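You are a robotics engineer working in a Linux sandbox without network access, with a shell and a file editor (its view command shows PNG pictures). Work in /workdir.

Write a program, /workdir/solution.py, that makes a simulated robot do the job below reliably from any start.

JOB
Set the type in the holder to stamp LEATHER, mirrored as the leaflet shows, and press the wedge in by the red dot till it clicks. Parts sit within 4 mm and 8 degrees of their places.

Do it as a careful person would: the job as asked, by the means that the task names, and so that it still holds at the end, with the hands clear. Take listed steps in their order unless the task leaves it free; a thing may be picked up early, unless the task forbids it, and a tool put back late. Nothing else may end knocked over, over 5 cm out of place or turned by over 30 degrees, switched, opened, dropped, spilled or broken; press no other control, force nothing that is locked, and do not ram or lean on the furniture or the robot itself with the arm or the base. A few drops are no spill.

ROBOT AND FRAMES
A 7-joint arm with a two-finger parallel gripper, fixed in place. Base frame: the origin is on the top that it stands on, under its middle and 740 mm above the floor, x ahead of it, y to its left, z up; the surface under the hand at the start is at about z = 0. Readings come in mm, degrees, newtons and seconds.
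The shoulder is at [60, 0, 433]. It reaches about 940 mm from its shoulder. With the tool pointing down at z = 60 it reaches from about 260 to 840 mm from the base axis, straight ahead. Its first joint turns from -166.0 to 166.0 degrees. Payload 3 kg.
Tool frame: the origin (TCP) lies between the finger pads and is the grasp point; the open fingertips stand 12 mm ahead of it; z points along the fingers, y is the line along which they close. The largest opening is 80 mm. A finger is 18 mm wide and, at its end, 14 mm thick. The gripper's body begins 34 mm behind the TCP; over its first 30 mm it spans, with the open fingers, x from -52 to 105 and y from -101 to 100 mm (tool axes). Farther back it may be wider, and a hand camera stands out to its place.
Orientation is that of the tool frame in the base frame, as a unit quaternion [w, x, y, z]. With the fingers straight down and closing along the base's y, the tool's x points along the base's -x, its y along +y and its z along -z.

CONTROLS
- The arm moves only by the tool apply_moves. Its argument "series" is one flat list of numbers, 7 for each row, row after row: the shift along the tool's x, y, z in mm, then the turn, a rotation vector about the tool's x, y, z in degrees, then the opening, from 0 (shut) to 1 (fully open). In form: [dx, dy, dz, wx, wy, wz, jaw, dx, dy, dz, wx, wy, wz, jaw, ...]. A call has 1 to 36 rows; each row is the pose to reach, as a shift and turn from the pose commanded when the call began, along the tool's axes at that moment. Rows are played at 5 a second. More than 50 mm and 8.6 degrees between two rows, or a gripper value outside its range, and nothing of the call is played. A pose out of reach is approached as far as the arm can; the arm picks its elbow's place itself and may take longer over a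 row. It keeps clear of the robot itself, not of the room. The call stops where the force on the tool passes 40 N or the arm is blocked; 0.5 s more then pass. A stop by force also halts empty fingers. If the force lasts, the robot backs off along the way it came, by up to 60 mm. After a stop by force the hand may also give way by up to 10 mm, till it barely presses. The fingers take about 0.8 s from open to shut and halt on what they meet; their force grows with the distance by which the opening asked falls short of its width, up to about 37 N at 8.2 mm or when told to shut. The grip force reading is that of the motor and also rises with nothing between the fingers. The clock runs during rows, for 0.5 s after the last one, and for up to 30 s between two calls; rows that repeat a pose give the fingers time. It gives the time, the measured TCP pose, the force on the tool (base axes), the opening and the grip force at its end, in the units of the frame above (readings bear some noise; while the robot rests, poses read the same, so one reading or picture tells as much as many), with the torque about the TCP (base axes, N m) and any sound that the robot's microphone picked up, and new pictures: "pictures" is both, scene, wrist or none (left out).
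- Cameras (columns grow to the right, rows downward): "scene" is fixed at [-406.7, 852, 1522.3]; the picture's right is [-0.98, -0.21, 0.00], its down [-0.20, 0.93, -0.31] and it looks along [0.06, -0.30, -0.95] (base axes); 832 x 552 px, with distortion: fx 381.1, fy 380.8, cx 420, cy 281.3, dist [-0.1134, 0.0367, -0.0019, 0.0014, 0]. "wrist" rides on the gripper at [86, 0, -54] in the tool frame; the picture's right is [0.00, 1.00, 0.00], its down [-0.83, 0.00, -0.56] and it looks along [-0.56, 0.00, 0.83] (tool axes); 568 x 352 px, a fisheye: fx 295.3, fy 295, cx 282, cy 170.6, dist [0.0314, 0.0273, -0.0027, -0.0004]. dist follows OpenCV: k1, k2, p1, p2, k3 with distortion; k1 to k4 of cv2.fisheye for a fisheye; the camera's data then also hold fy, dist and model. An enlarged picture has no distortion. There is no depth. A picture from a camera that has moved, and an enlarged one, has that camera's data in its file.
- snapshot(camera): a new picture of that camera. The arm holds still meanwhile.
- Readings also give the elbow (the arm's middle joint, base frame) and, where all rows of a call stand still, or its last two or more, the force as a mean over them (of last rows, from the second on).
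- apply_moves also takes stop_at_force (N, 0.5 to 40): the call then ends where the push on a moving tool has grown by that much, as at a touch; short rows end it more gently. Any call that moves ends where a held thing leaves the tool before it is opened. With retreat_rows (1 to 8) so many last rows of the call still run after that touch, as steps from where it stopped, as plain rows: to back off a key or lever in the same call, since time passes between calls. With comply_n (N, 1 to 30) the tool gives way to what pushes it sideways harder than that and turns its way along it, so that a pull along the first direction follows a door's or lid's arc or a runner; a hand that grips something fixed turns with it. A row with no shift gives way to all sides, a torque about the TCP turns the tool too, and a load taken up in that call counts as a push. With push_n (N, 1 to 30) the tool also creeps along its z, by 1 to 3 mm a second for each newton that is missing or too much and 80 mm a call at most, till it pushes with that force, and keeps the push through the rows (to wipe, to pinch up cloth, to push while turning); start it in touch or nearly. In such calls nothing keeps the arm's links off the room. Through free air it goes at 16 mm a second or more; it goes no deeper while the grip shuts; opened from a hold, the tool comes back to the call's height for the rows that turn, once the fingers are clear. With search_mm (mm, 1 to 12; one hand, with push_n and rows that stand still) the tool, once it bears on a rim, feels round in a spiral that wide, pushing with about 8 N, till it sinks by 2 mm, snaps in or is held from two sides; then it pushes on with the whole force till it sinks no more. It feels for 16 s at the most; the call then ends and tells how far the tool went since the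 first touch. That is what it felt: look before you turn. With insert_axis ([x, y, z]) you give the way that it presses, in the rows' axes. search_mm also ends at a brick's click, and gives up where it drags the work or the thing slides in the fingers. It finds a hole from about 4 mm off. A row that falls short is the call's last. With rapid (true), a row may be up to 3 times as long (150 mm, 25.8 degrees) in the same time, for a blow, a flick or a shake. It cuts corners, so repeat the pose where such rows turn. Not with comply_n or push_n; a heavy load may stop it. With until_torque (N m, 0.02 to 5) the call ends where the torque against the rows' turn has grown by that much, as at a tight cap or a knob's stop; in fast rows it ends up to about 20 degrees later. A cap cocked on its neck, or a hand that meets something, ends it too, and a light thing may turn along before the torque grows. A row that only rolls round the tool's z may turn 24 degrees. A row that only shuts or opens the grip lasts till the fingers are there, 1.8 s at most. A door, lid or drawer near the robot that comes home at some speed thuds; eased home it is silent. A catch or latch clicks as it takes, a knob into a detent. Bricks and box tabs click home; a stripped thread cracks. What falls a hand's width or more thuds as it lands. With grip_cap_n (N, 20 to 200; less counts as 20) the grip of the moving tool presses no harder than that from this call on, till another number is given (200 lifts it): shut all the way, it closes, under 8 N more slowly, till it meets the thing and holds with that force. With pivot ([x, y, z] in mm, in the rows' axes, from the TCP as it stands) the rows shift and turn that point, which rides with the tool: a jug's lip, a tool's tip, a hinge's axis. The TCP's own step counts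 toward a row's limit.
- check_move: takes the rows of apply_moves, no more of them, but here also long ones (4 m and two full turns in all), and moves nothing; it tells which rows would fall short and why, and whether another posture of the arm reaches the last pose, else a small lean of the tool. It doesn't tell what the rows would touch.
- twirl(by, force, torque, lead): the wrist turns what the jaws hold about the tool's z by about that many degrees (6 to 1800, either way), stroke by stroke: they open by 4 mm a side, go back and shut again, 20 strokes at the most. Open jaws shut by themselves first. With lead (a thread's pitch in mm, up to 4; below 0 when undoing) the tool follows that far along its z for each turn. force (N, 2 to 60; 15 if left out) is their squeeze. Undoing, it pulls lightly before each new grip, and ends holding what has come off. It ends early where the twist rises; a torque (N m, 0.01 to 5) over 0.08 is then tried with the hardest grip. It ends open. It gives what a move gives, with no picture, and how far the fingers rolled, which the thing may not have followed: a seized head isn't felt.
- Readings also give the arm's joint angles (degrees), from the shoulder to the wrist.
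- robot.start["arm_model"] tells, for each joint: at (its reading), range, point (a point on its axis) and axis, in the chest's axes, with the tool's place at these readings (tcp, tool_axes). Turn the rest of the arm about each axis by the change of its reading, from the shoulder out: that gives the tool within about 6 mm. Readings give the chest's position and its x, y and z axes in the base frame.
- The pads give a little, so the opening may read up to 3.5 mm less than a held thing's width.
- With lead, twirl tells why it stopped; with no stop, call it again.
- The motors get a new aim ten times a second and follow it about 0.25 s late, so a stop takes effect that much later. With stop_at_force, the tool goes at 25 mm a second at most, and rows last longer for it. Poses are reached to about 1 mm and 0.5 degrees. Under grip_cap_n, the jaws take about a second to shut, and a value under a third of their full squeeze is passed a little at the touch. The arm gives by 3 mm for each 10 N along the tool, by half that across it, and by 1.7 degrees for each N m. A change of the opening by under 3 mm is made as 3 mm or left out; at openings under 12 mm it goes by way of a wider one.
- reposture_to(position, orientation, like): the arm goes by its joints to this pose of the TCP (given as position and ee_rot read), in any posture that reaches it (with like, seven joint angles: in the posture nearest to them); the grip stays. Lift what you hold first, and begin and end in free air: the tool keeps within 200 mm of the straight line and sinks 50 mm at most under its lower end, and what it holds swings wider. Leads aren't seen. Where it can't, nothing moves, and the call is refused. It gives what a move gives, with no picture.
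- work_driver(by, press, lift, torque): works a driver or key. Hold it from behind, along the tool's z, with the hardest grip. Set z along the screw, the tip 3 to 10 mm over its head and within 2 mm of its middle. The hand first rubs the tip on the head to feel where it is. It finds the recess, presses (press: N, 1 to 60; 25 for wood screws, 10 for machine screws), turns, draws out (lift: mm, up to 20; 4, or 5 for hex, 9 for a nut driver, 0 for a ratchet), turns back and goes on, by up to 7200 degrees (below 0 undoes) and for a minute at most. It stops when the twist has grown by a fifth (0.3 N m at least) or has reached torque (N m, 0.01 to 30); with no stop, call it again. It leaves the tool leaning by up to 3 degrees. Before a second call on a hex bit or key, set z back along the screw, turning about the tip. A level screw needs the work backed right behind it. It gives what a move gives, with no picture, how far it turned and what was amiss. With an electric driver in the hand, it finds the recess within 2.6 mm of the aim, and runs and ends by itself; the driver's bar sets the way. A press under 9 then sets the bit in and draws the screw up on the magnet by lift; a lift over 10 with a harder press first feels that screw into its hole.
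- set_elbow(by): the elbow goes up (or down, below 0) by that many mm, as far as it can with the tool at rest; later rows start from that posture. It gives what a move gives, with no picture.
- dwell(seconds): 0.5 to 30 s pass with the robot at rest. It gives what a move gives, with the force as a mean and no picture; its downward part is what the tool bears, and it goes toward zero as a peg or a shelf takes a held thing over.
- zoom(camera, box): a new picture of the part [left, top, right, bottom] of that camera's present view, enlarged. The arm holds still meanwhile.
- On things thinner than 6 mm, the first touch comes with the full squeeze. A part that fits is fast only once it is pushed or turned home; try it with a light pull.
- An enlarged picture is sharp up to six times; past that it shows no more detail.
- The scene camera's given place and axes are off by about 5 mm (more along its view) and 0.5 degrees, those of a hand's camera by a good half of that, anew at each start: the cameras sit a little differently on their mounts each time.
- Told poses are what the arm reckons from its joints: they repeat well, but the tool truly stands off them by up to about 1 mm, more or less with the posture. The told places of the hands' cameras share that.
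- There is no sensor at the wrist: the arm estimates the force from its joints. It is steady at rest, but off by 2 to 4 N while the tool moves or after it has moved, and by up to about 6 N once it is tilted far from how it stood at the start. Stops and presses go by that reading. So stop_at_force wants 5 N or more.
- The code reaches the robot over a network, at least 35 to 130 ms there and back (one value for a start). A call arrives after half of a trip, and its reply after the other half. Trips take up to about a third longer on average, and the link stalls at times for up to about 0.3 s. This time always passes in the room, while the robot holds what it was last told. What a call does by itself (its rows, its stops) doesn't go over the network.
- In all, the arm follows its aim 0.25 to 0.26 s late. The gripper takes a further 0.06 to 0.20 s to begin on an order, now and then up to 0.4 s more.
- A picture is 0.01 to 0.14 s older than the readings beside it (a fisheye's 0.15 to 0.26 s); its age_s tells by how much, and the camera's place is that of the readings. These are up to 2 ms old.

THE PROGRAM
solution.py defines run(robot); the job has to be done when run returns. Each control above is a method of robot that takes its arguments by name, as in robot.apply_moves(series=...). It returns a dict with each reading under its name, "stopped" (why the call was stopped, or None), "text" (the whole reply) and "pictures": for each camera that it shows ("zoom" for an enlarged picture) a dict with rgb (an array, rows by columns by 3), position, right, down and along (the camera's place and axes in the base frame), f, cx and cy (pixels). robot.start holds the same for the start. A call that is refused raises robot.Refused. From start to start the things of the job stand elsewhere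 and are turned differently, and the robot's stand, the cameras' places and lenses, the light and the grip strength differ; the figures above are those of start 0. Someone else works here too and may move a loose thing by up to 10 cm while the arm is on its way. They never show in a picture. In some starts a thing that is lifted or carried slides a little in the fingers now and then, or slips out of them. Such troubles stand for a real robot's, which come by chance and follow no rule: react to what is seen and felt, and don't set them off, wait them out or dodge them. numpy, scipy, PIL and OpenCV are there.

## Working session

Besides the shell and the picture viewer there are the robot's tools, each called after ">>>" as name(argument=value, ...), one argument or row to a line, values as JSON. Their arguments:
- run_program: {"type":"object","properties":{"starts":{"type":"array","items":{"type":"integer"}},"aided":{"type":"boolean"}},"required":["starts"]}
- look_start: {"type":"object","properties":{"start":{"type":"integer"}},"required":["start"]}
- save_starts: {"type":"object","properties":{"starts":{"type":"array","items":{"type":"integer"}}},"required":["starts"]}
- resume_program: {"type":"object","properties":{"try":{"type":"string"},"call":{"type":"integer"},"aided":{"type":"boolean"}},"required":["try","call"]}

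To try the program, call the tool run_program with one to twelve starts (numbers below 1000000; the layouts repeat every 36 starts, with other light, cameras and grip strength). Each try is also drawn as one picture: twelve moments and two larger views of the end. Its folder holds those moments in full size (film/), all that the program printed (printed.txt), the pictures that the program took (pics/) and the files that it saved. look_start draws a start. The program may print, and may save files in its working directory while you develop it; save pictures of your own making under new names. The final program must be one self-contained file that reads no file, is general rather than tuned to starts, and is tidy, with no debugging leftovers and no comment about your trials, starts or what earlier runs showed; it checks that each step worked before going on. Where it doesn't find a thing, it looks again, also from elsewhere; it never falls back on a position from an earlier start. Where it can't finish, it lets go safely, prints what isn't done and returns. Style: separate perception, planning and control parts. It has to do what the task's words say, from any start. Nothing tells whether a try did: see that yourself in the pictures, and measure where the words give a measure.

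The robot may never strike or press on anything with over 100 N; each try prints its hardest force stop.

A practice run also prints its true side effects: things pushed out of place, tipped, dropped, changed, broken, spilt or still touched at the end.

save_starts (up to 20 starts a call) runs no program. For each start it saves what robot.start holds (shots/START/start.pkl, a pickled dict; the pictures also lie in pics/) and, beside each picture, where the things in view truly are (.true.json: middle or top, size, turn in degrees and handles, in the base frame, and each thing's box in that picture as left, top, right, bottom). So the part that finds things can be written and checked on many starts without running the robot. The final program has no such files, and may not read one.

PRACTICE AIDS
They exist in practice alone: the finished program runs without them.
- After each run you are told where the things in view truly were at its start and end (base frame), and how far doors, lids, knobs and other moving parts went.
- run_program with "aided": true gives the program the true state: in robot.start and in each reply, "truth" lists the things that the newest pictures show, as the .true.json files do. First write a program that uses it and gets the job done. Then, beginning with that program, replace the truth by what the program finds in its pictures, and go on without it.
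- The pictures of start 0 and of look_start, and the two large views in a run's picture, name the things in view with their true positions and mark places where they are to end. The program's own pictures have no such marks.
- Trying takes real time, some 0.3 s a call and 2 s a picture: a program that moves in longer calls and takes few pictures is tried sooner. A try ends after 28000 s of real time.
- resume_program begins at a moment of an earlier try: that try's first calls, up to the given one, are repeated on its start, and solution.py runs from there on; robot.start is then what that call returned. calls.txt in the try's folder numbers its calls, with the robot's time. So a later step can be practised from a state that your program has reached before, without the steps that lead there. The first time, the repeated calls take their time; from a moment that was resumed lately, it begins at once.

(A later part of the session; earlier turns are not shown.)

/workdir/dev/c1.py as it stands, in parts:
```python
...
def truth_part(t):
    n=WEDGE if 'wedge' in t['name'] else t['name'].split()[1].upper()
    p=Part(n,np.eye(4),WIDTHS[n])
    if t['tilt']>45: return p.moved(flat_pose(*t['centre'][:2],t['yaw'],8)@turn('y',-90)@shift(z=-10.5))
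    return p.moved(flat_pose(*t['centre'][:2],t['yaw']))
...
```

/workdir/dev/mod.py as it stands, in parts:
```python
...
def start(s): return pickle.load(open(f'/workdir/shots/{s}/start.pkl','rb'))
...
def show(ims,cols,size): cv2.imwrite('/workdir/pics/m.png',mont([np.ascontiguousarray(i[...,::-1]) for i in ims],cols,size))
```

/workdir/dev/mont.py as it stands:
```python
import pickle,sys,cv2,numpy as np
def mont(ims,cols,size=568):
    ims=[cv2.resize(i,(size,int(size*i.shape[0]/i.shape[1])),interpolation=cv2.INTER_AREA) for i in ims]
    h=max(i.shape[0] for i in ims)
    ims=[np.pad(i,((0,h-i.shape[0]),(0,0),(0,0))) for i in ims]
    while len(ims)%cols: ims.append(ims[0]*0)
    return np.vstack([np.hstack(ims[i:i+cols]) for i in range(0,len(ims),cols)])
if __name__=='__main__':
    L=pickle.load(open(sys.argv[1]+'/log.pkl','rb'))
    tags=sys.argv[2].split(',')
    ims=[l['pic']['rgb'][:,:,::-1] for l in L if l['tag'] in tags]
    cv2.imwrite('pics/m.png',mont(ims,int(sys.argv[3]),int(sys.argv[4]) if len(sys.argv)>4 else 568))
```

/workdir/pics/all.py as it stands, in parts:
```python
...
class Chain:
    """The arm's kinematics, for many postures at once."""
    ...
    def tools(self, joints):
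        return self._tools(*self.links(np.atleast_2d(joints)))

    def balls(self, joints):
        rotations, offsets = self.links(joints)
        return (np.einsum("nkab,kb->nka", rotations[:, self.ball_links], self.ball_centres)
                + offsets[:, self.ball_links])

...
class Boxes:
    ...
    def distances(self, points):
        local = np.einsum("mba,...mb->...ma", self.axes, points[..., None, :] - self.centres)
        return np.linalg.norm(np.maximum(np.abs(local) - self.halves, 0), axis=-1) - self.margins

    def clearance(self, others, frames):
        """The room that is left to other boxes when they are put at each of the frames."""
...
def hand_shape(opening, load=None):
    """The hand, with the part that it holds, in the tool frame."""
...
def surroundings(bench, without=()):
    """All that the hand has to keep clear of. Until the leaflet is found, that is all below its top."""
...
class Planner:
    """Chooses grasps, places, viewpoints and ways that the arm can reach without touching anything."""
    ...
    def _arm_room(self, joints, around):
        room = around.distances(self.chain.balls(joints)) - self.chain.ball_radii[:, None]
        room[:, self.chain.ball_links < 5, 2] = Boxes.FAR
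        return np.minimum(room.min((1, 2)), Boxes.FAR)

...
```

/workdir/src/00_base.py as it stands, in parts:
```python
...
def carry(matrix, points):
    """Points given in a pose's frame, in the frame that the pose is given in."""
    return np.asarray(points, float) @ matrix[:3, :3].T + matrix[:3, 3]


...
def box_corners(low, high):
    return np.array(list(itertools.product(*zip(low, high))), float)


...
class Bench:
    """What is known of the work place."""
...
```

```bash
cd /workdir && cat src/21_plan.py
```

```text
class Boxes:
    """A set of boxes, each given by a frame, two corners in it, and a distance to keep from it."""

    FAR = 25.0

    def __init__(self, boxes):
        frames, low, high, self.margins = (np.array(column, float) for column in zip(*boxes))
        self.axes = frames[:, :3, :3]
        self.centres = frames[:, :3, 3] + np.einsum("mab,mb->ma", self.axes, (low + high) / 2)
        self.halves = np.abs(high - low) / 2

    def distances(self, points):
        local = np.einsum("mba,...mb->...ma", self.axes, points[..., None, :] - self.centres)
        return np.linalg.norm(np.maximum(np.abs(local) - self.halves, 0), axis=-1) - self.margins

    def clearance(self, others, frames):
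        """The room that is left to other boxes when they are put at each of the frames."""
        centres = np.einsum("nab,hb->nha", frames[:, :3, :3], others.centres) + frames[:, None, :3, 3]
        near = self.distances(centres) - np.linalg.norm(others.halves, axis=1)[:, None] < self.FAR
        frame, other, own = np.nonzero(near)
        first = (frames[frame, :3, :3] @ others.axes[other]).transpose(0, 2, 1)
        second = self.axes[own].transpose(0, 2, 1)
        lines = np.concatenate([first, second, np.cross(first[:, :, None], second[:, None]).reshape(-1, 9, 3)], 1)
        lines /= np.linalg.norm(lines, axis=2, keepdims=True) + 1e-6
        gaps = (np.abs(lines @ (centres[frame, other] - self.centres[own])[:, :, None])
                - np.abs(lines @ first.transpose(0, 2, 1)) @ others.halves[other][:, :, None]
                - np.abs(lines @ second.transpose(0, 2, 1)) @ self.halves[own][:, :, None])
        room = np.full(len(frames), self.FAR)
        np.minimum.at(room, frame, gaps.max(axis=1)[:, 0] - self.margins[own])
        return room


def hand_shape(opening, load=None):
    """The hand, with the part that it holds, in the tool frame."""
    tool, inner = np.eye(4), opening / 2
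    boxes = [(tool, (-32, -101, -100), (32, 101, -34), 0), (tool, (-36, -98, -145), (52, 98, -100), 0),
             (tool, (-52, -25, -90), (-32, 25, -44), 0), (HAND_CAMERA, (-10, -15, -26), (10, 15, 0), 0),
             (tool, (30, -8, -122), (100, 8, -70), 0)]
    for side in (-1, 1):
        boxes += [(tool, (-FINGER_HALF, side * inner, -10),
                   (FINGER_HALF, side * (inner + FINGER_THICKNESS), FINGER_TIP), 0),
                  (tool, (-11, side * inner, -34), (11, side * (inner + 26), -10), 0)]
    if load is not None:
        boxes.append((load.pose, *load.bounds, 0))
    return Boxes(boxes)


def surroundings(bench, without=()):
    """All that the hand has to keep clear of. Until the leaflet is found, that is all below its top."""
    base = np.eye(4)
    floor = 0 if bench.leaflet is not None else 285
    boxes = [(base, (-2000, -2000, -500), (2000, 2000, floor), 2.0),
             (base, (-195, -129, 70), (149, 214, 100), 2.0),
             (base, (60, 0, 100), (60, 0, 480), 74.0)]
    if bench.leaflet is None:
        return Boxes(boxes)
    boxes += [(bench.holder, (*np.negative(PLATE_HALF), 0), (*PLATE_HALF, PLATE_TOP), 2.0),
              (bench.holder, (*np.negative(RAIL_HALF), 0), (*RAIL_HALF, RAIL_TOP), 0.5),
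              (bench.leaflet @ BOARD, (-BOARD_HALF, 0, -100), (BOARD_HALF, BOARD_LENGTH, 0), 10.0),
              (bench.leaflet, (-BOARD_HALF, 150, 0), (BOARD_HALF, LEAFLET_DEPTH, 265), 10.0)]
    boxes += [(part.pose, *part.bounds, 1.5) for part in bench.loose + bench.line if part not in without]
    if bench.table_points:
        boxes += walls(bench)
    return Boxes(boxes)


def walls(bench):
    """Walls that shut in the space which the pictures have shown to be free."""
    local = inverse(bench.holder)
    known = np.r_[carry(local, bench.table_points)[:, :2] + np.array([[[-140]], [[140]]]),
                  carry(local, [(60, 0, 0)] * len(bench.table_points))[:, :2] + np.array([[[-330]], [[330]]])]
    low, high = known.min((0, 1)), known.max((0, 1))
    back = carry(local @ bench.leaflet, [(x, LEAFLET_DEPTH + 30, 0) for x in (-BOARD_HALF, BOARD_HALF)])[:, 1]
    low[1], high[1] = (low[1], back.max()) if back[0] > 0 else (back.min(), high[1])
    far = 2000
    return [(bench.holder, corner, opposite, 0.0) for corner, opposite in (
        ((-far, -far, 0), (low[0], far, far)), ((high[0], -far, 0), (far, far, far)),
        ((-far, -far, 0), (far, low[1], far)), ((-far, high[1], 0), (far, far, far)))]


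@dataclass(eq=False)
class Visit:
    """A tool pose, the pose from which a straight way leads to it, and the arm's posture there."""
    pose: np.ndarray
    entry: np.ndarray
    joints: np.ndarray
    cost: float


@dataclass(eq=False)
class Grasp:
    """How the hand holds a part (the tool in the part's frame), and which of its axes is to end upward."""
    hold: np.ndarray
    width: float
    cost: float
    next_up: np.ndarray


@dataclass(eq=False)
class Transfer:
    """One carry of a part: into the line, or to another place or side on the table."""
    grasp: Grasp
    opening: float
    pick: Visit
    put: Visit
    into_line: bool
    cost: float


class Planner:
    """Chooses grasps, places, viewpoints and ways that the arm can reach without touching anything."""

    LINE_GRIP = 22.5
    TILTS = (0, 10, -10, 20, -20, 30, -28, -35, 42, 49, 55)
    TILT_RANGE = (-35, 55)
    EXTRA_CARRY = 3.0

    def __init__(self, chain, bench):
        self.chain, self.bench = chain, bench
        self.failed = []

    def _arm_room(self, joints, around):
        room = around.distances(self.chain.balls(joints)) - self.chain.ball_radii[:, None]
        room[:, self.chain.ball_links < 5, 2] = Boxes.FAR
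        return np.minimum(room.min((1, 2)), Boxes.FAR)

    def visits(self, poses, entries, opening, without=()):
        """For each pose the easiest visit by the straight way from its entry, or None."""
        poses, entries = np.array(poses).reshape(-1, 4, 4), np.array(entries).reshape(-1, 4, 4)
        around, visits = surroundings(self.bench, without), [None] * len(poses)
        openings, room = np.broadcast_to(opening, len(poses)), np.full(len(poses), Boxes.FAR)
        for width in np.unique(openings):
            for share in (0.0, 0.15, 0.35, 0.6, 1.0):
                live = np.flatnonzero((openings == width) & (room > 0))
                between = poses[live] + share * (entries[live] - poses[live])
                room[live] = np.minimum(room[live], around.clearance(hand_shape(width), between) - 5 * share)
        for failed in self.failed:
            room[(np.abs(poses - failed)[:, :3] < (0.03, 0.03, 0.03, 6.0)).all((1, 2))] = 0
        for forearm_roll in (0, 70, -70, 130, -130):
            live = np.array([index for index in np.flatnonzero(room > 0) if visits[index] is None], int)
            if not len(live):
                break
            inner, reached = self.chain.solve(poses[live], self.chain.seeds(poses[live], forearm_roll))
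            live, inner = live[reached], inner[reached]
            if not len(live):
                continue
            outer, reached = self.chain.solve(entries[live], inner)
            arm_room = np.minimum(self._arm_room(inner, around), self._arm_room(outer, around) - 5)
            slack = np.minimum(np.minimum(inner, outer) - self.chain.low, self.chain.high - np.maximum(inner, outer))
            cost = (np.abs(outer[:, 2]) / 60 + np.abs(outer[:, 4]) / 120 + np.maximum(0, 1 - slack.min(1) / 6)
                    + 1.5 * np.maximum(0, 1 - room[live] / 3) + np.maximum(0, 1 - arm_room / 20)
                    + np.maximum(0, 1 - inner[:, 3] / 35))
            for k in np.flatnonzero(reached & (arm_room > 0) & (np.abs(outer - inner).max(1) < 40)):
                visits[live[k]] = Visit(poses[live[k]], entries[live[k]], outer[k], cost[k])
        return visits

    @staticmethod
    def entry_over(tool):
        """The pose from which the hand comes down on a part, and sees it well."""
        return shift(z=20) @ tool @ shift(z=-45)

    def viewpoint(self, target, joints, yaws, tilts=(0,), distances=(150,), opening=FULL_OPENING):
        """The easiest pose with the camera aimed at the target; earlier choices are preferred."""
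        choices = list(itertools.product(enumerate(yaws), enumerate(tilts), enumerate(distances)))
        poses = [tool_pose(target, yaw, tilt) @ shift(*-carry(HAND_CAMERA, (0, 0, distance)))
                 for (_, yaw), (_, tilt), (_, distance) in choices]
        ranked = [(visit.cost + sum(rank for rank, _ in choice) + np.abs(visit.joints - joints).max() / 200, visit)
                  for choice, visit in zip(choices, self.visits(poses, poses, opening)) if visit]
        return min(ranked, key=lambda pair: pair[0], default=(0, None))[1]

    def route(self, joints, visit, opening, load=None):
        """Postures that lead by free ways from these joints to the visit's, or None."""
        hand, around = hand_shape(opening, load), surroundings(self.bench)
        ends = np.array([joints, visit.joints])
        options = [[(0.0, end)] for end in ends]
        for rise, draw in ((30, 0), (70, 0), (70, 0.15), (150, 0.1), (150, -0.3), (260, 0.2), (260, -0.2)):
            targets = self.chain.tools(ends)
            targets[:, :3, 3] += (0, 0, rise) - draw * (targets[:, :3, 3] - self.chain.shoulder) * (1, 1, 0)
            for choices, raised, reached in zip(options, *self.chain.solve(targets, ends)):
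                choices += [(rise + 20.0, raised)] * int(reached)
        for (_, first), (_, second) in sorted(itertools.product(*options), key=lambda pair: pair[0][0] + pair[1][0]):
            stops = [ends[0], first, second, ends[1]]
            legs = [leg for leg in zip(stops, stops[1:]) if leg[0] is not leg[1] and np.ptp(leg, axis=0).max() > 0.01]
            if all(self._is_free(*leg, hand, around) for leg in legs):
                return [stop for leg in legs for stop in self._split(*leg)][:-1]
        return None

    def _is_free(self, first, second, hand, around):
        """Whether the way by the joints keeps 8 mm clear, or no less clear than its nearer end."""
        joints = np.linspace(first, second, int(np.abs(second - first).max() / 1.5) + 3)
        tools = self.chain.tools(joints)
        room = np.minimum(around.clearance(hand, tools), self._arm_room(joints, around))
        return room.min() >= min(8.0, room[0] - 0.5, room[-1] - 0.5)

    def _split(self, first, second):
        """The way by the joints, cut where the tool would stray far from the straight line."""
        places = self.chain.tools(np.linspace(first, second, 9))[:, :3, 3]
        if np.linalg.norm(places - np.linspace(places[0], places[-1], 9), axis=1).max() < 120:
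            return [second]
        return self._split(first, (first + second) / 2) + self._split((first + second) / 2, second)

    def line_grasps(self, part):
        """Grasps from above by the faces that lie against the rails, with the pads clear of the neighbour."""
        holds = [tool_pose((part.width / 2 - FINGER_HALF - 0.5, 0, self.LINE_GRIP), yaw) for yaw in (0, 180)]
        if part.name in ("H", WEDGE):
            holds += [turn("z", 180) @ hold for hold in holds]
        return [Grasp(hold, DEPTH, 0.0, UP) for hold in holds]

    def table_grasps(self, part, next_ups, twists=(0,)):
        """Grasps with which the part can be set on the table with one of these axes of its own upward."""
        up, centre = part.up, np.array([0, 0, part.size[2] / 2])
        extras = (0, 3, 6, 9, 12) if part.corners[:, 2].min() > 3 or abs(part.pose[2, :3] @ up) < 0.95 else (0,)
        grasps = []
        for next_up, across in itertools.product(next_ups, AXES):
            if across @ up or across @ next_up:
                continue
            level = pose(np.c_[np.cross(up, across), across, -up])
            for twist, tilt, extra in itertools.product(twists, self.TILTS, extras):
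                hold = level @ turn("z", twist) @ turn("y", tilt)
                next_tilt = np.degrees(np.arctan2(hold[:3, 0] @ next_up, -hold[:3, 2] @ next_up))
                lean = abs(next_tilt - np.clip(next_tilt, *self.TILT_RANGE))
                hold[:3, 3] = centre + extra * up
                for axis, angle in ((up, tilt), (next_up, next_tilt)):
                    height = (hold[:3, 3] - centre) @ axis + np.abs(axis) @ part.size / 2
                    hold[:3, 3] += axis * max(0, np.interp(angle, (-35, 0, 45, 55), (18.5, 16, 18.5, 20)) - height)
                if lean <= 8 and (hold[:3, 3] - centre) @ up < np.abs(up) @ part.size / 2 + 10:
                    cost = abs(tilt) / 25 + abs(twist) / 5 + lean / 5 + extra / 3
                    grasps.append(Grasp(hold, np.abs(hold[:3, 1]) @ part.size, cost, next_up))
        return grasps

    def line_visits(self, grasp, index):
        """The visits that put a part so held at its place; the hand rolls a little only where it must."""
        hold = turn("z", 180) @ grasp.hold if grasp.hold[0, 3] > 0 else grasp.hold
        rolls = (0, 2, -2, 4, -4, 6, -6, 8, -8)
        poses = [self.bench.holder @ shift(place_in_line(index), 0, CHANNEL_FLOOR + 4) @ turn("x", roll)
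                 @ shift(z=abs(roll) * 0.4 - 4) @ hold for roll in rolls]
        visits = self.visits(poses, [shift(z=38) @ each for each in poses], DEPTH + 8, self.bench.line)
        return [replace(visit, cost=visit.cost + abs(roll) / 2) for roll, visit in zip(rolls, visits) if visit]

    def free_spots(self, near, without=(), count=7):
        """Roomy places on the known part of the table, each with a cost."""
        bench = self.bench
        spots = grid(bench.holder, 600, 400, 15).reshape(-1, 3)
        edges = ConvexHull(np.array(bench.table_points)[:, :2]).equations
        spots = spots[(spots[:, :2] @ edges[:, :2].T + edges[:, 2] < -5).all(1)]
        room = surroundings(bench, without).distances(spots + (0, 0, 12))[:, 1:].min(1)
        reach = np.linalg.norm(spots[:, :2] - self.chain.shoulder[:2], axis=1)
        detour = np.linalg.norm(spots - near, axis=1) + np.linalg.norm(spots - bench.holder[:3, 3], axis=1)
        cost = np.maximum(0, 90 - room) / 15 + np.maximum(0, np.abs(reach - 470) - 100) / 30 + detour / 300
        cost[room < 35] = np.inf
        chosen = []
        while len(chosen) < count and cost.min() < np.inf:
            chosen.append((cost.min(), spots[cost.argmin()]))
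            cost[np.linalg.norm(spots - chosen[-1][1], axis=1) < 70] = np.inf
        return [(each - chosen[0][0], spot) for each, spot in chosen]

    def goals(self, part, up):
        """Ways for the part to rest at free spots with this axis upward, each with a cost."""
        return [(cost, part.resting(up, *spot[:2], yaw))
                for cost, spot in self.free_spots(part.centre, [part]) for yaw in range(0, 360, 20)]

    def table_visits(self, part, grasp, goals):
        """The visits that set a part so held down as the goals show; it leans where the hand cannot."""
        poses = []
        for _, goal in goals:
            tool = goal.pose @ grasp.hold
            tilt = np.degrees(np.arctan2(tool[2, 0], -tool[2, 2]))
            tool = tool @ turn("y", np.clip(tilt, *self.TILT_RANGE) - tilt)
            poses.append(shift(z=-part.moved(tool @ inverse(grasp.hold)).corners[:, 2].min()) @ tool)
        visits = self.visits(poses, [self.entry_over(tool) for tool in poses], grasp.width + 10, [part])
        return [replace(visit, cost=visit.cost + cost) for (cost, _), visit in zip(goals, visits) if visit]

    def picks(self, placings, grasps, part):
        """For each placing of the part, the (grasp, opening, visit) that can be reached, the easiest first."""
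        choices = [(number, grasp, np.ceil(grasp.width / 2) * 2 + play, penalty)
                   for number in range(len(placings)) for grasp in grasps for play, penalty in ((10, 0), (6, 0.7))]
        poses = [placings[number].pose @ grasp.hold for number, grasp, _, _ in choices]
        visits = self.visits(poses, [self.entry_over(tool) for tool in poses], [each[2] for each in choices], [part])
        picks = [[] for _ in placings]
        for (number, grasp, opening, penalty), visit in zip(choices, visits):
            if visit:
                picks[number].append((grasp, opening, replace(visit, cost=visit.cost + grasp.cost + penalty)))
        return [sorted(each, key=lambda pick: pick[2].cost) for each in picks]

    @staticmethod
    def _cheapest(picks, puts, into_line):
        transfers = (Transfer(grasp, opening, pick, put, into_line,
                              pick.cost + put.cost + np.abs(put.joints - pick.joints).max() / 100)
                     for grasp, opening, pick in picks for put in puts.get(grasp, []))
        return min(transfers, key=lambda transfer: transfer.cost, default=None)

    def _onward(self, part, index):
        """The grasps that bring the part a step nearer to the line, each with the visits that end the step."""
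        if part.upright:
            return {grasp: self.line_visits(grasp, index) for grasp in self.line_grasps(part)}
        next_ups = [UP] if part.up[2] >= 0 else AXES[AXES[:, 2] == 0]
        goals = {tuple(up): self.goals(part, up) for up in next_ups}
        return {grasp: self.table_visits(part, grasp, goals[tuple(grasp.next_up)])
                for grasp in self.table_grasps(part, next_ups)}

    def _aside(self, part, goals):
        """The cheapest carry of the part to one of the goals, with the same side upward."""
        picks = self.picks([part], self.table_grasps(part, [part.up], (0, 13, -13, 25, -25)), part)[0][:10]
        return self._cheapest(picks, {grasp: self.table_visits(part, grasp, goals) for grasp, _, _ in picks}, False)

    def transfer(self, part, index=None):
        """The next carry of a part on its way to this place in the line, or just to stand on a free spot."""
        if part.upright and index is None:
            return self._aside(part, self.goals(part, UP))
        puts = {grasp: visits for grasp, visits in self._onward(part, index).items() if visits}
        direct = self._cheapest(self.picks([part], puts, part)[0], puts, part.upright)
        least = min((grasp.cost + visit.cost for grasp in puts for visit in puts[grasp]), default=0)
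        if direct and direct.cost < least + self.EXTRA_CARRY:
            return direct
        goals = self.goals(part, part.up)
        onward = [self._cheapest(picks, puts, False) for picks in self.picks([goal for _, goal in goals], puts, part)]
        detour = self._aside(part, [(cost + self.EXTRA_CARRY + step.cost, goal)
                                    for (cost, goal), step in zip(goals, onward) if step])
        return min(filter(None, (direct, detour)), key=lambda transfer: transfer.cost, default=None)
```

```bash
cd /workdir && cat src/30_control.py src/40_job.py dev/c1.py dev/mod.py
```

```text
# ======================================================================================
# Control
# ======================================================================================

class Arm:
    """Moves, grip and pictures. A move that does not end as asked raises a Setback."""

    ROW_TURN = 7.0
    MOST_ROWS = 36

    def __init__(self, robot):
        self.robot, self.reading = robot, robot.start
        self.commanded, self.opening = self.pose, FULL_OPENING
        self.held_width, self.clicked = None, False
        self.mount, self.white = np.eye(4), 0.0
        self.first_views = {camera: View(picture) for camera, picture in robot.start["pictures"].items()}
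        self.camera_in_tool = inverse(self.pose) @ self.first_views["wrist"].told

    @property
    def pose(self):
        return pose(Rotation.from_quat(np.roll(self.reading["ee_rot"], -1)).as_matrix(), self.reading["position"])

    @property
    def joints(self):
        return np.array(self.reading["joint angles"], float)

    @property
    def width(self):
        return self.reading["gripper_width"]

    def _call(self, control, **arguments):
        try:
            self.reading = getattr(self.robot, control)(**arguments)
        except self.robot.Refused as refusal:
            raise Setback(f"the robot refused a move: {refusal}") from refusal
        heard = [line for line in self.reading["text"].splitlines() if line.startswith("heard")]
        self.clicked |= any("snap" in line or "click" in line for line in heard)
        if self.held_width and self.width < self.held_width - 8:
            self.held_width, self.commanded = None, self.pose
            raise Slipped("the part slipped out of the fingers")
        return self.reading["stopped"]

    def _rows(self, target, step):
        way = to_vector(inverse(self.commanded) @ target)
        count = max(1, np.linalg.norm(way[:3]) / step, np.linalg.norm(way[3:]) / self.ROW_TURN)
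        count = min(int(np.ceil(count)), self.MOST_ROWS)
        return [float(value) for row in range(1, count + 1)
                for value in (*way * row / count, self.opening / FULL_OPENING)]

    def can_move(self, target):
        return "fall short" not in self.robot.check_move(series=self._rows(target, 10))["text"]

    def move(self, target, step=25.0, touch=None):
        """Go straight to the pose. With touch (N), stop at a contact and tell whether there was one."""
        start = self.commanded
        stopped = self._call("apply_moves", series=self._rows(target, step), **({"stop_at_force": touch} if touch else {}))
        if not stopped and "out of reach" not in self.reading["text"]:
            self.commanded = target
            return False
        self.commanded = self.pose
        if "on the row's line" in self.reading["text"]:
            way = to_vector(inverse(start) @ target)
            gone = to_vector(inverse(start) @ self.pose)[:3] @ way[:3] / max(way[:3] @ way[:3], 1e-6)
            self.commanded = start @ from_vector(way * np.clip(gone, 0, 1))
        if touch and stopped and "force" in stopped:
            return True
        raise Setback(stopped or "a pose was out of reach")

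    def swing(self, target, joints):
        """Go by the joints to the pose, in the posture nearest to the given one."""
        orientation = np.roll(Rotation.from_matrix(target[:3, :3]).as_quat(), 1)
        stopped = self._call("reposture_to", position=target[:3, 3].tolist(), orientation=orientation.tolist(),
                             like=joints.tolist())
        self.commanded = self.pose if stopped else target
        if stopped:
            raise Setback(stopped)

    def set_opening(self, opening):
        if abs(opening - self.opening) > 0.5:
            self.opening, self.held_width = opening, None
            self._call("apply_moves", series=[0.0] * 6 + [opening / FULL_OPENING] + [0.0] * 6 + [opening / FULL_OPENING])

    def grip(self):
        """Shut the fingers; tell whether something is between them."""
        self.set_opening(0.0)
        self.held_width = self.width if self.width > 8 else None
        return self.held_width is not None

    def settle(self):
        """Wait till the arm is at rest, so that the delayed pictures belong to the pose that is read."""
        self._call("dwell", seconds=0.5)

    def _view(self, picture, camera):
        return View(picture, self.mount, self.white) if camera == "wrist" else View(picture)

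    def look(self, camera="wrist"):
        return self._view(self.robot.snapshot(camera=camera)["pictures"][camera], camera)

    def zoom(self, points, camera="wrist"):
        """An enlarged picture of these points, or None if the camera does not face them."""
        aim = copy.copy(self.first_views[camera])
        if camera == "wrist":
            aim.camera = self.pose @ self.camera_in_tool @ self.mount
        box = aim.box_around(points)
        return box and self._view(self.robot.zoom(camera=camera, box=box)["pictures"]["zoom"], camera)


# ======================================================================================
# The job
# ======================================================================================

class Scout:
    """Takes the hand camera where it has to look, and keeps what is known of the bench up to date."""

    def __init__(self, arm, planner):
        self.arm, self.planner, self.bench = arm, planner, planner.bench

    def travel(self, visit, load=None):
        """Go by free ways to the entry of a visit."""
        stops = self.planner.route(self.arm.joints, visit, self.arm.width, load)
        try:
            if stops is None:
                raise Setback("there is no free way")
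            for joints in stops:
                self.arm.swing(self.planner.chain.tools(joints)[0], joints)
            self.arm.swing(visit.entry, visit.joints)
        except Slipped:
            raise
        except Setback:
            self.planner.failed.append(visit.pose)
            raise
        self.arm.settle()

    def face(self, target, yaws, tilts, distances):
        """Aim the hand camera at the target from the best pose that works; tell whether one did."""
        for _ in range(3):
            visit = self.planner.viewpoint(target, self.arm.joints, yaws, tilts, distances, self.arm.width)
            if visit is None:
                break
            with contextlib.suppress(Setback):
                self.travel(visit)
                return True
        return False

    def _spot_holder(self, view, camera):
        for candidate in holder_candidates(view):
            close = self.arm.zoom(grid(candidate @ shift(z=PLATE_TOP), 120, 60, 60).reshape(-1, 3), camera)
            holder = close and confirm_holder(close, candidate)
            if holder is not None:
                self.bench.holder = holder
                return True
        return False

    def find_holder(self):
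        """Look from where the hand stands; then from higher up and nearer to the base, all round."""
        arm, shoulder = self.arm, self.planner.chain.shoulder
        found = any(self._spot_holder(arm.first_views[camera], camera) for camera in ("wrist", "scene"))
        away, facing = arm.pose[:2, 3] - shoulder[:2], heading(-arm.pose[:3, 0])
        for reach, height in ((400, 335), (330, 400)):
            place = (*shoulder[:2] + away * min(1, reach / np.linalg.norm(away)), height)
            arm.move(pose(arm.commanded[:3, :3], place), step=40)
            for yaw in facing + np.array([90, 180, -90, 0]):
                if found:
                    return
                visit, = self.planner.visits(tool_pose(place, yaw), tool_pose(place, yaw), FULL_OPENING)
                if visit:
                    with contextlib.suppress(Setback):
                        self.travel(visit)
                found = any(self._spot_holder(arm.look(camera), camera) for camera in ("wrist", "scene"))
        if not found:
            raise GiveUp("the holder was not found")

    def find_leaflet(self):
        """Look over the holder at either side of it; the holder's place is checked on the way."""
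        bench, checked = self.bench, False
        for along, side in itertools.product((0, -150, 150), (0, 180)):
            frame = bench.holder @ turn("z", side)
            yaws = heading(frame[:3, 0]) + np.array([90, 55, 125, 10, 170])
            if not self.face(carry(frame, (along, 90, 0)), yaws, (0, 12, 25), (480, 420)):
                continue
            view = self.arm.look()
            checked = checked or self._spot_holder(view, "wrist")
            leaflet = find_leaflet(view, bench.holder, side)
            if checked and leaflet is not None:
                bench.leaflet = leaflet
                self.arm.white = table_white(view, bench.holder)
                return
        raise GiveUp("the leaflet and the holder were not found together")

    def calibrate(self):
        """Learn how the hand camera sits, and the holder's exact place, from its screws seen all round."""
        bench, sightings = self.bench, []
        first = heading(bench.holder[:2, 3] - self.planner.chain.shoulder[:2])
        for distance, yaw in itertools.product((200, 260), first + np.array([-90, 0, 90, 180])):
            if distance > 200 and len(sightings) >= 4:
                break
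            if self.face(carry(bench.holder, (0, 0, PLATE_TOP)), (yaw, yaw + 25, yaw - 25), (0, 15, -15, 30), (distance,)):
                view = self.arm.zoom(carry(bench.holder, SCREWS * (1.2, 1.5, 1)))
                screws = find_screws(view, bench.holder, 12)
                if len(screws) >= 3 and flat_fit(screws)[1] < 2.5:
                    sightings.append((view, screws))
        if len(sightings) < 2:
            raise GiveUp("the holder's screws could not be seen well enough")
        self.arm.mount, bench.holder = calibrate(sightings, bench.holder)


import pickle
class Tap:
    def __init__(s,robot):
        s._r=robot; s.start=robot.start; s.Refused=robot.Refused; s.log=[]; s.tag=''; s.last=robot.start; s.truth={}; s.note(robot.start)
    def note(s,r):
        tr=r.get('truth') or []
        tr=tr if isinstance(tr,list) else tr['things']
        for t in tr: s.truth[(t['name'],tuple(t['centre']))]=t
        return tr
    def __getattr__(s,n):
        def f(**k):
            r=getattr(s._r,n)(**k)
            if 'position' in r: s.last=r
            tr=s.note(r)
            for c,p in (r.get('pictures') or {}).items():
                s.log.append(dict(tag=s.tag,cam=c,pic=p,pos=s.last['position'],rot=s.last['ee_rot'],j=s.last['joint angles'],w=s.last['gripper_width'],truth=tr))
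            return r
        return f
def truth_part(t):
    n=WEDGE if 'wedge' in t['name'] else t['name'].split()[1].upper()
    p=Part(n,np.eye(4),WIDTHS[n])
    if t['tilt']>45: return p.moved(flat_pose(*t['centre'][:2],t['yaw'],8)@turn('y',-90)@shift(z=-10.5))
    return p.moved(flat_pose(*t['centre'][:2],t['yaw']))
def run(robot):
    robot=Tap(robot); arm=Arm(robot); b=Bench(); pl=Planner(Chain(robot.start),b); sc=Scout(arm,pl)
    xyy=lambda T:np.round([T[0,3],T[1,3],heading(T[:3,0])],1)
    try:
        robot.tag='find'; sc.find_holder(); print('holder',xyy(b.holder),len(robot.log),arm.reading['t'])
        robot.tag='leaflet'; sc.find_leaflet(); print('holder',xyy(b.holder),'leaflet',xyy(b.leaflet@shift(0,96.5)),len(robot.log),arm.reading['t'])
        robot.tag='cal'; sc.calibrate(); print('holder',xyy(b.holder),to_vector(arm.mount).round(2),len(robot.log),arm.reading['t'])
        done=set(); hy=heading(b.holder[:3,0])
        for x in (-290,0,290):
            P=carry(b.holder,(x,-30,0)); az=heading(P[:2]-(60,0))
            if not sc.face(P,(az,az+40,az-40,az+90,az-90,az+180),(0,15,30),(400,340)): print('no view',x); continue
            robot.tag='survey'; v=arm.look()
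            for t in list(robot.log[-1]['truth']):
                if 'leaf' in t['name'] or tuple(t['centre']) in done or abs(carry(inverse(b.holder),t['centre'])[0]-x)>150: continue
                done.add(tuple(t['centre'])); robot.tag='far'; arm.zoom(np.array(t['centre'])+box_corners((-18,-18,-12),(18,18,12)))
        b.loose=[truth_part(t) for t in robot.truth.values() if 'leaf' not in t['name']]
        b.table_points=[p.centre for p in b.loose]+list(carry(b.holder,box_corners((-99,-40,0),(99,40,0))))+list(carry(b.leaflet,[(-210,0,0),(210,0,0)]))
        rng=np.random.default_rng(int(abs(b.holder[0,3]*10)))
        for p in b.loose:
            if p.name==WEDGE:
                for k in range(4):
                    y=rng.uniform(0,90)+90*k
                    if sc.face(p.centre,(y,y+20,y-20),(-15,0,15,30),(150,200)):
                        robot.tag='wedge'; arm.zoom(p.centre+box_corners((-18,-18,-12),(18,18,12)))
            elif rng.random()<0.5:
                y=rng.uniform(0,360)
                if sc.face(p.centre,(y,y+90,y+180,y+270),(rng.choice([0,0,20,-20,-35,50]),0),(140,)):
                    robot.tag='nearraw'; arm.look()
                    robot.tag='near'; arm.zoom(p.centre+box_corners((-18,-18,-12),(18,18,12)))
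    finally:
        pickle.dump(dict(log=robot.log,mount=arm.mount,white=arm.white,holder=b.holder,leaflet=b.leaflet),open('log.pkl','wb'))
import glob,sys,pickle,time,json
sys.path.insert(0,'/workdir/dev')
from mont import mont
exec(compile(''.join(open(f).read() for f in sorted(glob.glob('/workdir/src/*.py'))),'/workdir/pics/all.py','exec'))
open('/workdir/pics/all.py','w').write(''.join(open(f).read() for f in sorted(glob.glob('/workdir/src/*.py'))))
np.set_printoptions(suppress=True,precision=2,linewidth=200)
def start(s): return pickle.load(open(f'/workdir/shots/{s}/start.pkl','rb'))
def things(s):
    th={}
    for c in ('scene','wrist'):
        for t in json.load(open(f'/workdir/shots/{s}/pics/000_{c}.true.json'))['things']: th[(t['name'],tuple(t['centre']))]=t
    return list(th.values())
def xyy(T): return np.array([T[0,3],T[1,3],heading(T[:3,0])])
def show(ims,cols,size): cv2.imwrite('/workdir/pics/m.png',mont([np.ascontiguousarray(i[...,::-1]) for i in ims],cols,size))
```

```bash
cd /workdir && ls runs/016_start0 runs/016_start0/film && sed -n 35,75p runs/016_start0/calls.txt | cut -c1-420 && cat runs/016_start0/printed.txt | head -30
```

```text
runs/016_start0:
calls.txt
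film
film.png
log.pkl
pics
printed.txt
solution.py

runs/016_start0/film:
00_0s.png
01_12s.png
02_20s.png
03_32s.png
04_45s.png
05_53s.png
06_66s.png
07_72s.png
08_86s.png
09_98s.png
10_104s.png
11_115s.png
35 48.7 s zoom
36 48.8 s zoom
37 48.9 s zoom
38 53.2 s reposture_to
39 54.3 s dwell
40 54.4 s snapshot
41 56.2 s reposture_to
42 58.1 s reposture_to
43 59.2 s dwell
44 59.3 s snapshot
45 59.4 s zoom
46 59.5 s zoom
47 59.6 s zoom
48 59.8 s zoom
49 59.9 s zoom
50 60.0 s zoom
51 62.9 s reposture_to
52 65.6 s reposture_to
53 66.8 s reposture_to
54 68.0 s reposture_to
55 70.2 s reposture_to
56 71.7 s reposture_to
57 73.4 s reposture_to
58 74.6 s reposture_to
59 76.0 s reposture_to
60 78.4 s reposture_to
61 80.0 s reposture_to
62 83.0 s reposture_to
63 85.8 s reposture_to
64 87.0 s reposture_to
65 88.3 s reposture_to
66 89.4 s reposture_to
67 90.5 s reposture_to
68 91.7 s reposture_to
69 92.8 s reposture_to
70 94.8 s reposture_to
71 96.7 s reposture_to
72 98.4 s reposture_to
73 99.9 s reposture_to
74 101.2 s reposture_to
75 102.7 s reposture_to
holder [244.4  43.6 -89.9] 4 4.2
holder [245.9  25.3 -90.2] leaflet [480.7  99.  -95.6] 6 7.5
holder [244.8  24.9 -90.2] [ 3.28 -0.9  -3.38  0.14 -0.29 -0.16] 11 42.3
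```

```bash
cd /workdir && cat > solution.py <<'E'
def run(robot):
    print(robot.start["text"])
E
cat > dev/t3.py <<'E'
from mod import *
exec(open('dev/c1.py').read())
d=pickle.load(open('runs/016_start0/log.pkl','rb'))
for e in d['log']: print(e['tag'],e['cam'],e['pos'],e['j'],e['w'])
E
python3 dev/t3.py
```

```text
find zoom [474.0, -186.2, 352.0] [24.4, -14.5, -48.4, 142.0, -14.4, 48.7, -13.4] 79.9
find zoom [474.0, -186.2, 352.0] [24.4, -14.5, -48.4, 142.0, -14.4, 48.7, -13.4] 79.9
find zoom [474.0, -186.2, 352.0] [24.4, -14.5, -48.4, 142.0, -14.4, 48.7, -13.4] 79.9
find zoom [474.0, -186.2, 352.0] [24.4, -14.5, -48.4, 142.0, -14.4, 48.7, -13.4] 79.9
leaflet wrist [313.8, 43.8, 388.9] [6.8, -33.6, 0.7, 154.8, 3.4, 83.8, 6.2] 79.9
leaflet zoom [313.8, 43.8, 388.9] [6.8, -33.6, 0.7, 154.8, 3.4, 83.8, 6.2] 79.9
cal zoom [253.7, 50.2, 125.3] [39.4, 14.8, -4.0, 165.8, 126.9, 1.4, 15.9] 79.9
cal zoom [278.6, 30.1, 123.5] [8.0, 11.7, -0.1, 165.2, 0.0, 33.1, 0.1] 79.9
cal zoom [259.7, 2.9, 125.9] [-22.4, 14.8, 2.6, 165.6, -128.0, 0.7, -14.6] 79.9
cal zoom [299.6, 32.7, 115.1] [-19.6, 13.2, 18.6, 169.7, -26.9, 14.2, -161.5] 79.9
cal zoom [232.1, 123.7, 154.8] [35.6, 20.2, 24.5, 156.6, 132.5, -24.3, 8.2] 79.9
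survey wrist [187.7, 259.5, 303.5] [62.2, -25.8, 1.7, 163.2, 0.8, 57.4, -0.7] 79.9
far zoom [187.7, 259.5, 303.5] [62.2, -25.8, 1.7, 163.2, 0.8, 57.4, -0.7] 79.9
far zoom [187.7, 259.5, 303.5] [62.2, -25.8, 1.7, 163.2, 0.8, 57.4, -0.7] 79.9
far zoom [187.7, 259.5, 303.5] [62.2, -25.8, 1.7, 163.2, 0.8, 57.4, -0.7] 79.9
far zoom [187.7, 259.5, 303.5] [62.2, -25.8, 1.7, 163.2, 0.8, 57.4, -0.7] 79.9
far zoom [187.7, 259.5, 303.5] [62.2, -25.8, 1.7, 163.2, 0.8, 57.4, -0.7] 79.9
survey wrist [237.3, 28.6, 249.3] [-47.1, -56.6, 72.6, 170.4, 45.7, 82.4, -38.7] 79.9
survey wrist [223.1, -281.1, 309.5] [-59.1, -9.3, -0.8, 146.4, -0.1, 72.8, -0.1] 79.9
far zoom [223.1, -281.1, 309.5] [-59.1, -9.3, -0.8, 146.4, -0.1, 72.8, -0.1] 79.9
far zoom [223.1, -281.1, 309.5] [-59.1, -9.3, -0.8, 146.4, -0.1, 72.8, -0.1] 79.9
far zoom [223.1, -281.1, 309.5] [-59.1, -9.3, -0.8, 146.4, -0.1, 72.8, -0.1] 79.9
far zoom [223.1, -281.1, 309.5] [-59.1, -9.3, -0.8, 146.4, -0.1, 72.8, -0.1] 79.9
far zoom [223.1, -281.1, 309.5] [-59.1, -9.3, -0.8, 146.4, -0.1, 72.8, -0.1] 79.9
far zoom [223.1, -281.1, 309.5] [-59.1, -9.3, -0.8, 146.4, -0.1, 72.8, -0.1] 79.9
```

>>> resume_program(
  try="016_start0",
  call=51,
)

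```text
start 0: the program ran to its end; ended at 62 s after 0 calls; force stops 0; side effects: ty leaflet is still touched; picture: runs/017_start0/film.png
truly, at the start (base frame, mm): letter l type middle [279.0, 298.0, 12.0], turned 44.0 degrees; letter e type middle [190.0, 269.0, 12.0], turned -145.0 degrees; letter a type middle [296.0, -210.0, 12.0], turned -144.0 degrees; letter t type middle [236.0, 170.0, 12.0], turned -124.0 degrees; letter h type middle [225.0, -362.0, 12.0], turned -167.0 degrees; letter e type middle [364.0, -142.0, 12.0], turned 171.0 degrees; letter r type middle [130.0, 343.0, 12.0], turned 13.0 degrees; locking wedge middle [246.0, -265.0, 8.0], turned 30.0 degrees; letter p type middle [295.0, -155.0, 12.0], turned -85.0 degrees; stamp leaflet middle [481.0, 102.0, 133.0], turned -95.0 degrees; letter k type middle [225.0, -225.0, 12.0], turned -96.0 degrees
truly, at the end (base frame, mm): letter l type middle [279.0, 298.0, 12.0], turned 44.0 degrees; letter e type middle [190.0, 269.0, 12.0], turned -145.0 degrees; letter a type middle [296.0, -210.0, 12.0], turned -144.0 degrees; letter t type middle [236.0, 170.0, 12.0], turned -124.0 degrees; letter e type middle [364.0, -142.0, 12.0], turned 171.0 degrees; letter r type middle [130.0, 343.0, 12.0], turned 13.0 degrees; locking wedge middle [246.0, -265.0, 8.0], turned 30.0 degrees; stamp leaflet middle [492.0, 116.0, 133.0], turned -92.0 degrees; letter p type middle [295.0, -155.0, 12.0], turned -85.0 degrees; letter k type middle [225.0, -225.0, 12.0], turned -96.0 degrees
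t: 62.0
position: [474.9, -24.4, 274.6]
ee_rot: [-0.138, -0.609, 0.765, 0.157]
ft_force: [0.6, -0.3, 2.4]
moment: [-0.25, -0.2, 0.01]
gripper_width: 79.9
grip_force: 0.0
joint angles: [-10.4, 5.0, 6.1, 135.0, 2.1, 64.0, -82.6]
elbow: [168.9, -11.1, 741.1]
chest position: [-0.0, -0.1, 432.8]
chest axes: [[1.0, 0.0001, 0.0], [-0.0001, 1.0, 0.0], [0.0, 0.0, 1.0]]
```

>>> resume_program(
  try="016_start0",
  call=52,
)

```text
start 0: the program ran to its end; ended at 64 s after 0 calls; force stops 1, the hardest at 40 N; side effects: none; picture: runs/018_start0/film.png
truly, at the start (base frame, mm): letter l type middle [279.0, 298.0, 12.0], turned 44.0 degrees; letter e type middle [190.0, 269.0, 12.0], turned -145.0 degrees; letter a type middle [296.0, -210.0, 12.0], turned -144.0 degrees; letter t type middle [236.0, 170.0, 12.0], turned -124.0 degrees; letter h type middle [225.0, -362.0, 12.0], turned -167.0 degrees; letter e type middle [364.0, -142.0, 12.0], turned 171.0 degrees; letter r type middle [130.0, 343.0, 12.0], turned 13.0 degrees; locking wedge middle [246.0, -265.0, 8.0], turned 30.0 degrees; letter p type middle [295.0, -155.0, 12.0], turned -85.0 degrees; stamp leaflet middle [481.0, 102.0, 133.0], turned -95.0 degrees; letter k type middle [225.0, -225.0, 12.0], turned -96.0 degrees
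truly, at the end (base frame, mm): letter l type middle [279.0, 298.0, 12.0], turned 44.0 degrees; letter e type middle [190.0, 269.0, 12.0], turned -145.0 degrees; letter a type middle [296.0, -210.0, 12.0], turned -144.0 degrees; letter t type middle [236.0, 170.0, 12.0], turned -124.0 degrees; letter e type middle [364.0, -142.0, 12.0], turned 171.0 degrees; letter r type middle [130.0, 343.0, 12.0], turned 13.0 degrees; locking wedge middle [246.0, -265.0, 8.0], turned 30.0 degrees; stamp leaflet middle [508.0, 136.0, 133.0], turned -90.0 degrees; letter f type middle [225.0, 275.0, 12.0], turned -93.0 degrees; letter p type middle [295.0, -155.0, 12.0], turned -85.0 degrees
t: 63.6
position: [488.9, 97.8, 260.3]
ee_rot: [0.115, 0.833, -0.516, -0.164]
ft_force: [-0.2, 1.3, 0.9]
moment: [-0.17, -0.14, 0.01]
gripper_width: 79.9
grip_force: 0.0
joint angles: [7.4, 9.5, 4.3, 131.5, 3.0, 62.0, -106.6]
elbow: [190.9, 22.9, 731.1]
chest position: [-0.0, -0.1, 432.8]
chest axes: [[1.0, 0.0001, 0.0], [-0.0001, 1.0, 0.0], [0.0, 0.0, 1.0]]
stops so far: 1, the hardest at 40 N
stopped: the force on the tool passed its limit at 40 N (the readings are from after the stop); the commanded pose is now the measured one
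```

View /workdir/runs/017_start0/film.png

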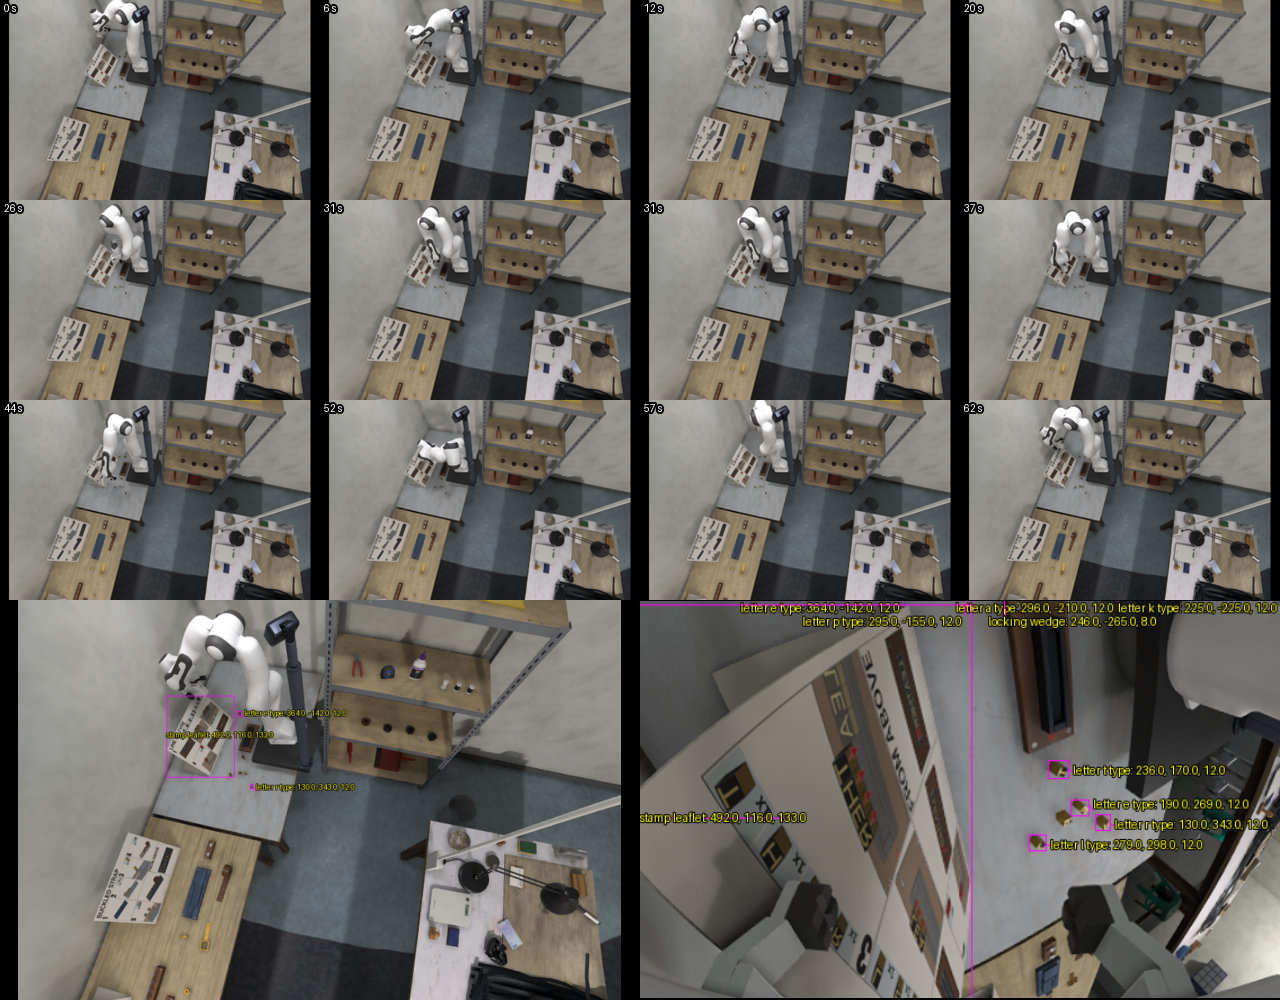

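```bash
cd /workdir && cat > dev/t3.py <<'E'
from mod import *
exec(open('dev/c1.py').read())
d=pickle.load(open('runs/016_start0/log.pkl','rb'))
b=Bench(d['holder'],d['leaflet']); ch=Chain(start(0)); pl=Planner(ch,b)
tr={}
for e in d['log']:
    for t in e['truth']: tr[(t['name'],tuple(t['centre']))]=t
b.loose=[truth_part(t) for t in tr.values() if 'leaf' not in t['name']]
b.table_points=[p.centre for p in b.loose]+list(carry(b.holder,box_corners((-99,-40,0),(99,40,0))))+list(carry(b.leaflet,[(-210,0,0),(210,0,0)]))
j0=np.array([-59.1, -9.3, -0.8, 146.4, -0.1, 72.8, -0.1]); jm=np.array([-10.4, 5.0, 6.1, 135.0, 2.1, 64.0, -82.6])
js=np.linspace(j0,2*jm-j0,11); around=surroundings(b)
print(around.clearance(hand_shape(80),ch.tools(js)))
print(pl._arm_room(js,around))
print((around.distances(ch.balls(js[:1]))-ch.ball_radii[:,None]).min(1))
print(ch.low,ch.high)
E
python3 dev/t3.py
```

```text
[ 25.    25.    25.    25.     7.7  -22.67 -31.32 -23.05 -12.49  14.9  -51.09]
[25.   25.   25.   25.   25.    1.35 -9.68 -0.74 25.   25.   -8.26]
[[374.27 350.46   9.61 437.89 440.98 309.98 311.62 630.89 594.63 369.96 578.05 352.8  404.96 613.52 363.37 389.48 365.64 604.81 379.11  64.25 235.4  272.44]]
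[-160.  -95. -160.   10. -160.  -29. -205.] [160.  95. 160. 170. 160. 175. 115.]
```

```bash
cd /workdir && cat > dev/v.py <<'E'
from mod import *
# usage: v.py tag cols size run [run...]
tags=sys.argv[1].split(','); ims=[]
for r in sys.argv[4:]:
    d=pickle.load(open(f'runs/{r}/log.pkl','rb')); L=d['log'] if isinstance(d,dict) else d
    ims+=[e['pic']['rgb'] for e in L if e['tag'] in tags]
print(len(ims),{i.shape for i in ims})
show(ims,int(sys.argv[2]),int(sys.argv[3]))
E
cat dev/mont.py; python3 dev/v.py far 9 170 016_start0 016_start1 016_start7 016_start13
```

```text
import pickle,sys,cv2,numpy as np
def mont(ims,cols,size=568):
    ims=[cv2.resize(i,(size,int(size*i.shape[0]/i.shape[1])),interpolation=cv2.INTER_AREA) for i in ims]
    h=max(i.shape[0] for i in ims)
    ims=[np.pad(i,((0,h-i.shape[0]),(0,0),(0,0))) for i in ims]
    while len(ims)%cols: ims.append(ims[0]*0)
    return np.vstack([np.hstack(ims[i:i+cols]) for i in range(0,len(ims),cols)])
if __name__=='__main__':
    L=pickle.load(open(sys.argv[1]+'/log.pkl','rb'))
    tags=sys.argv[2].split(',')
    ims=[l['pic']['rgb'][:,:,::-1] for l in L if l['tag'] in tags]
    cv2.imwrite('pics/m.png',mont(ims,int(sys.argv[3]),int(sys.argv[4]) if len(sys.argv)>4 else 568))
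44 {(568, 568, 3)}
```

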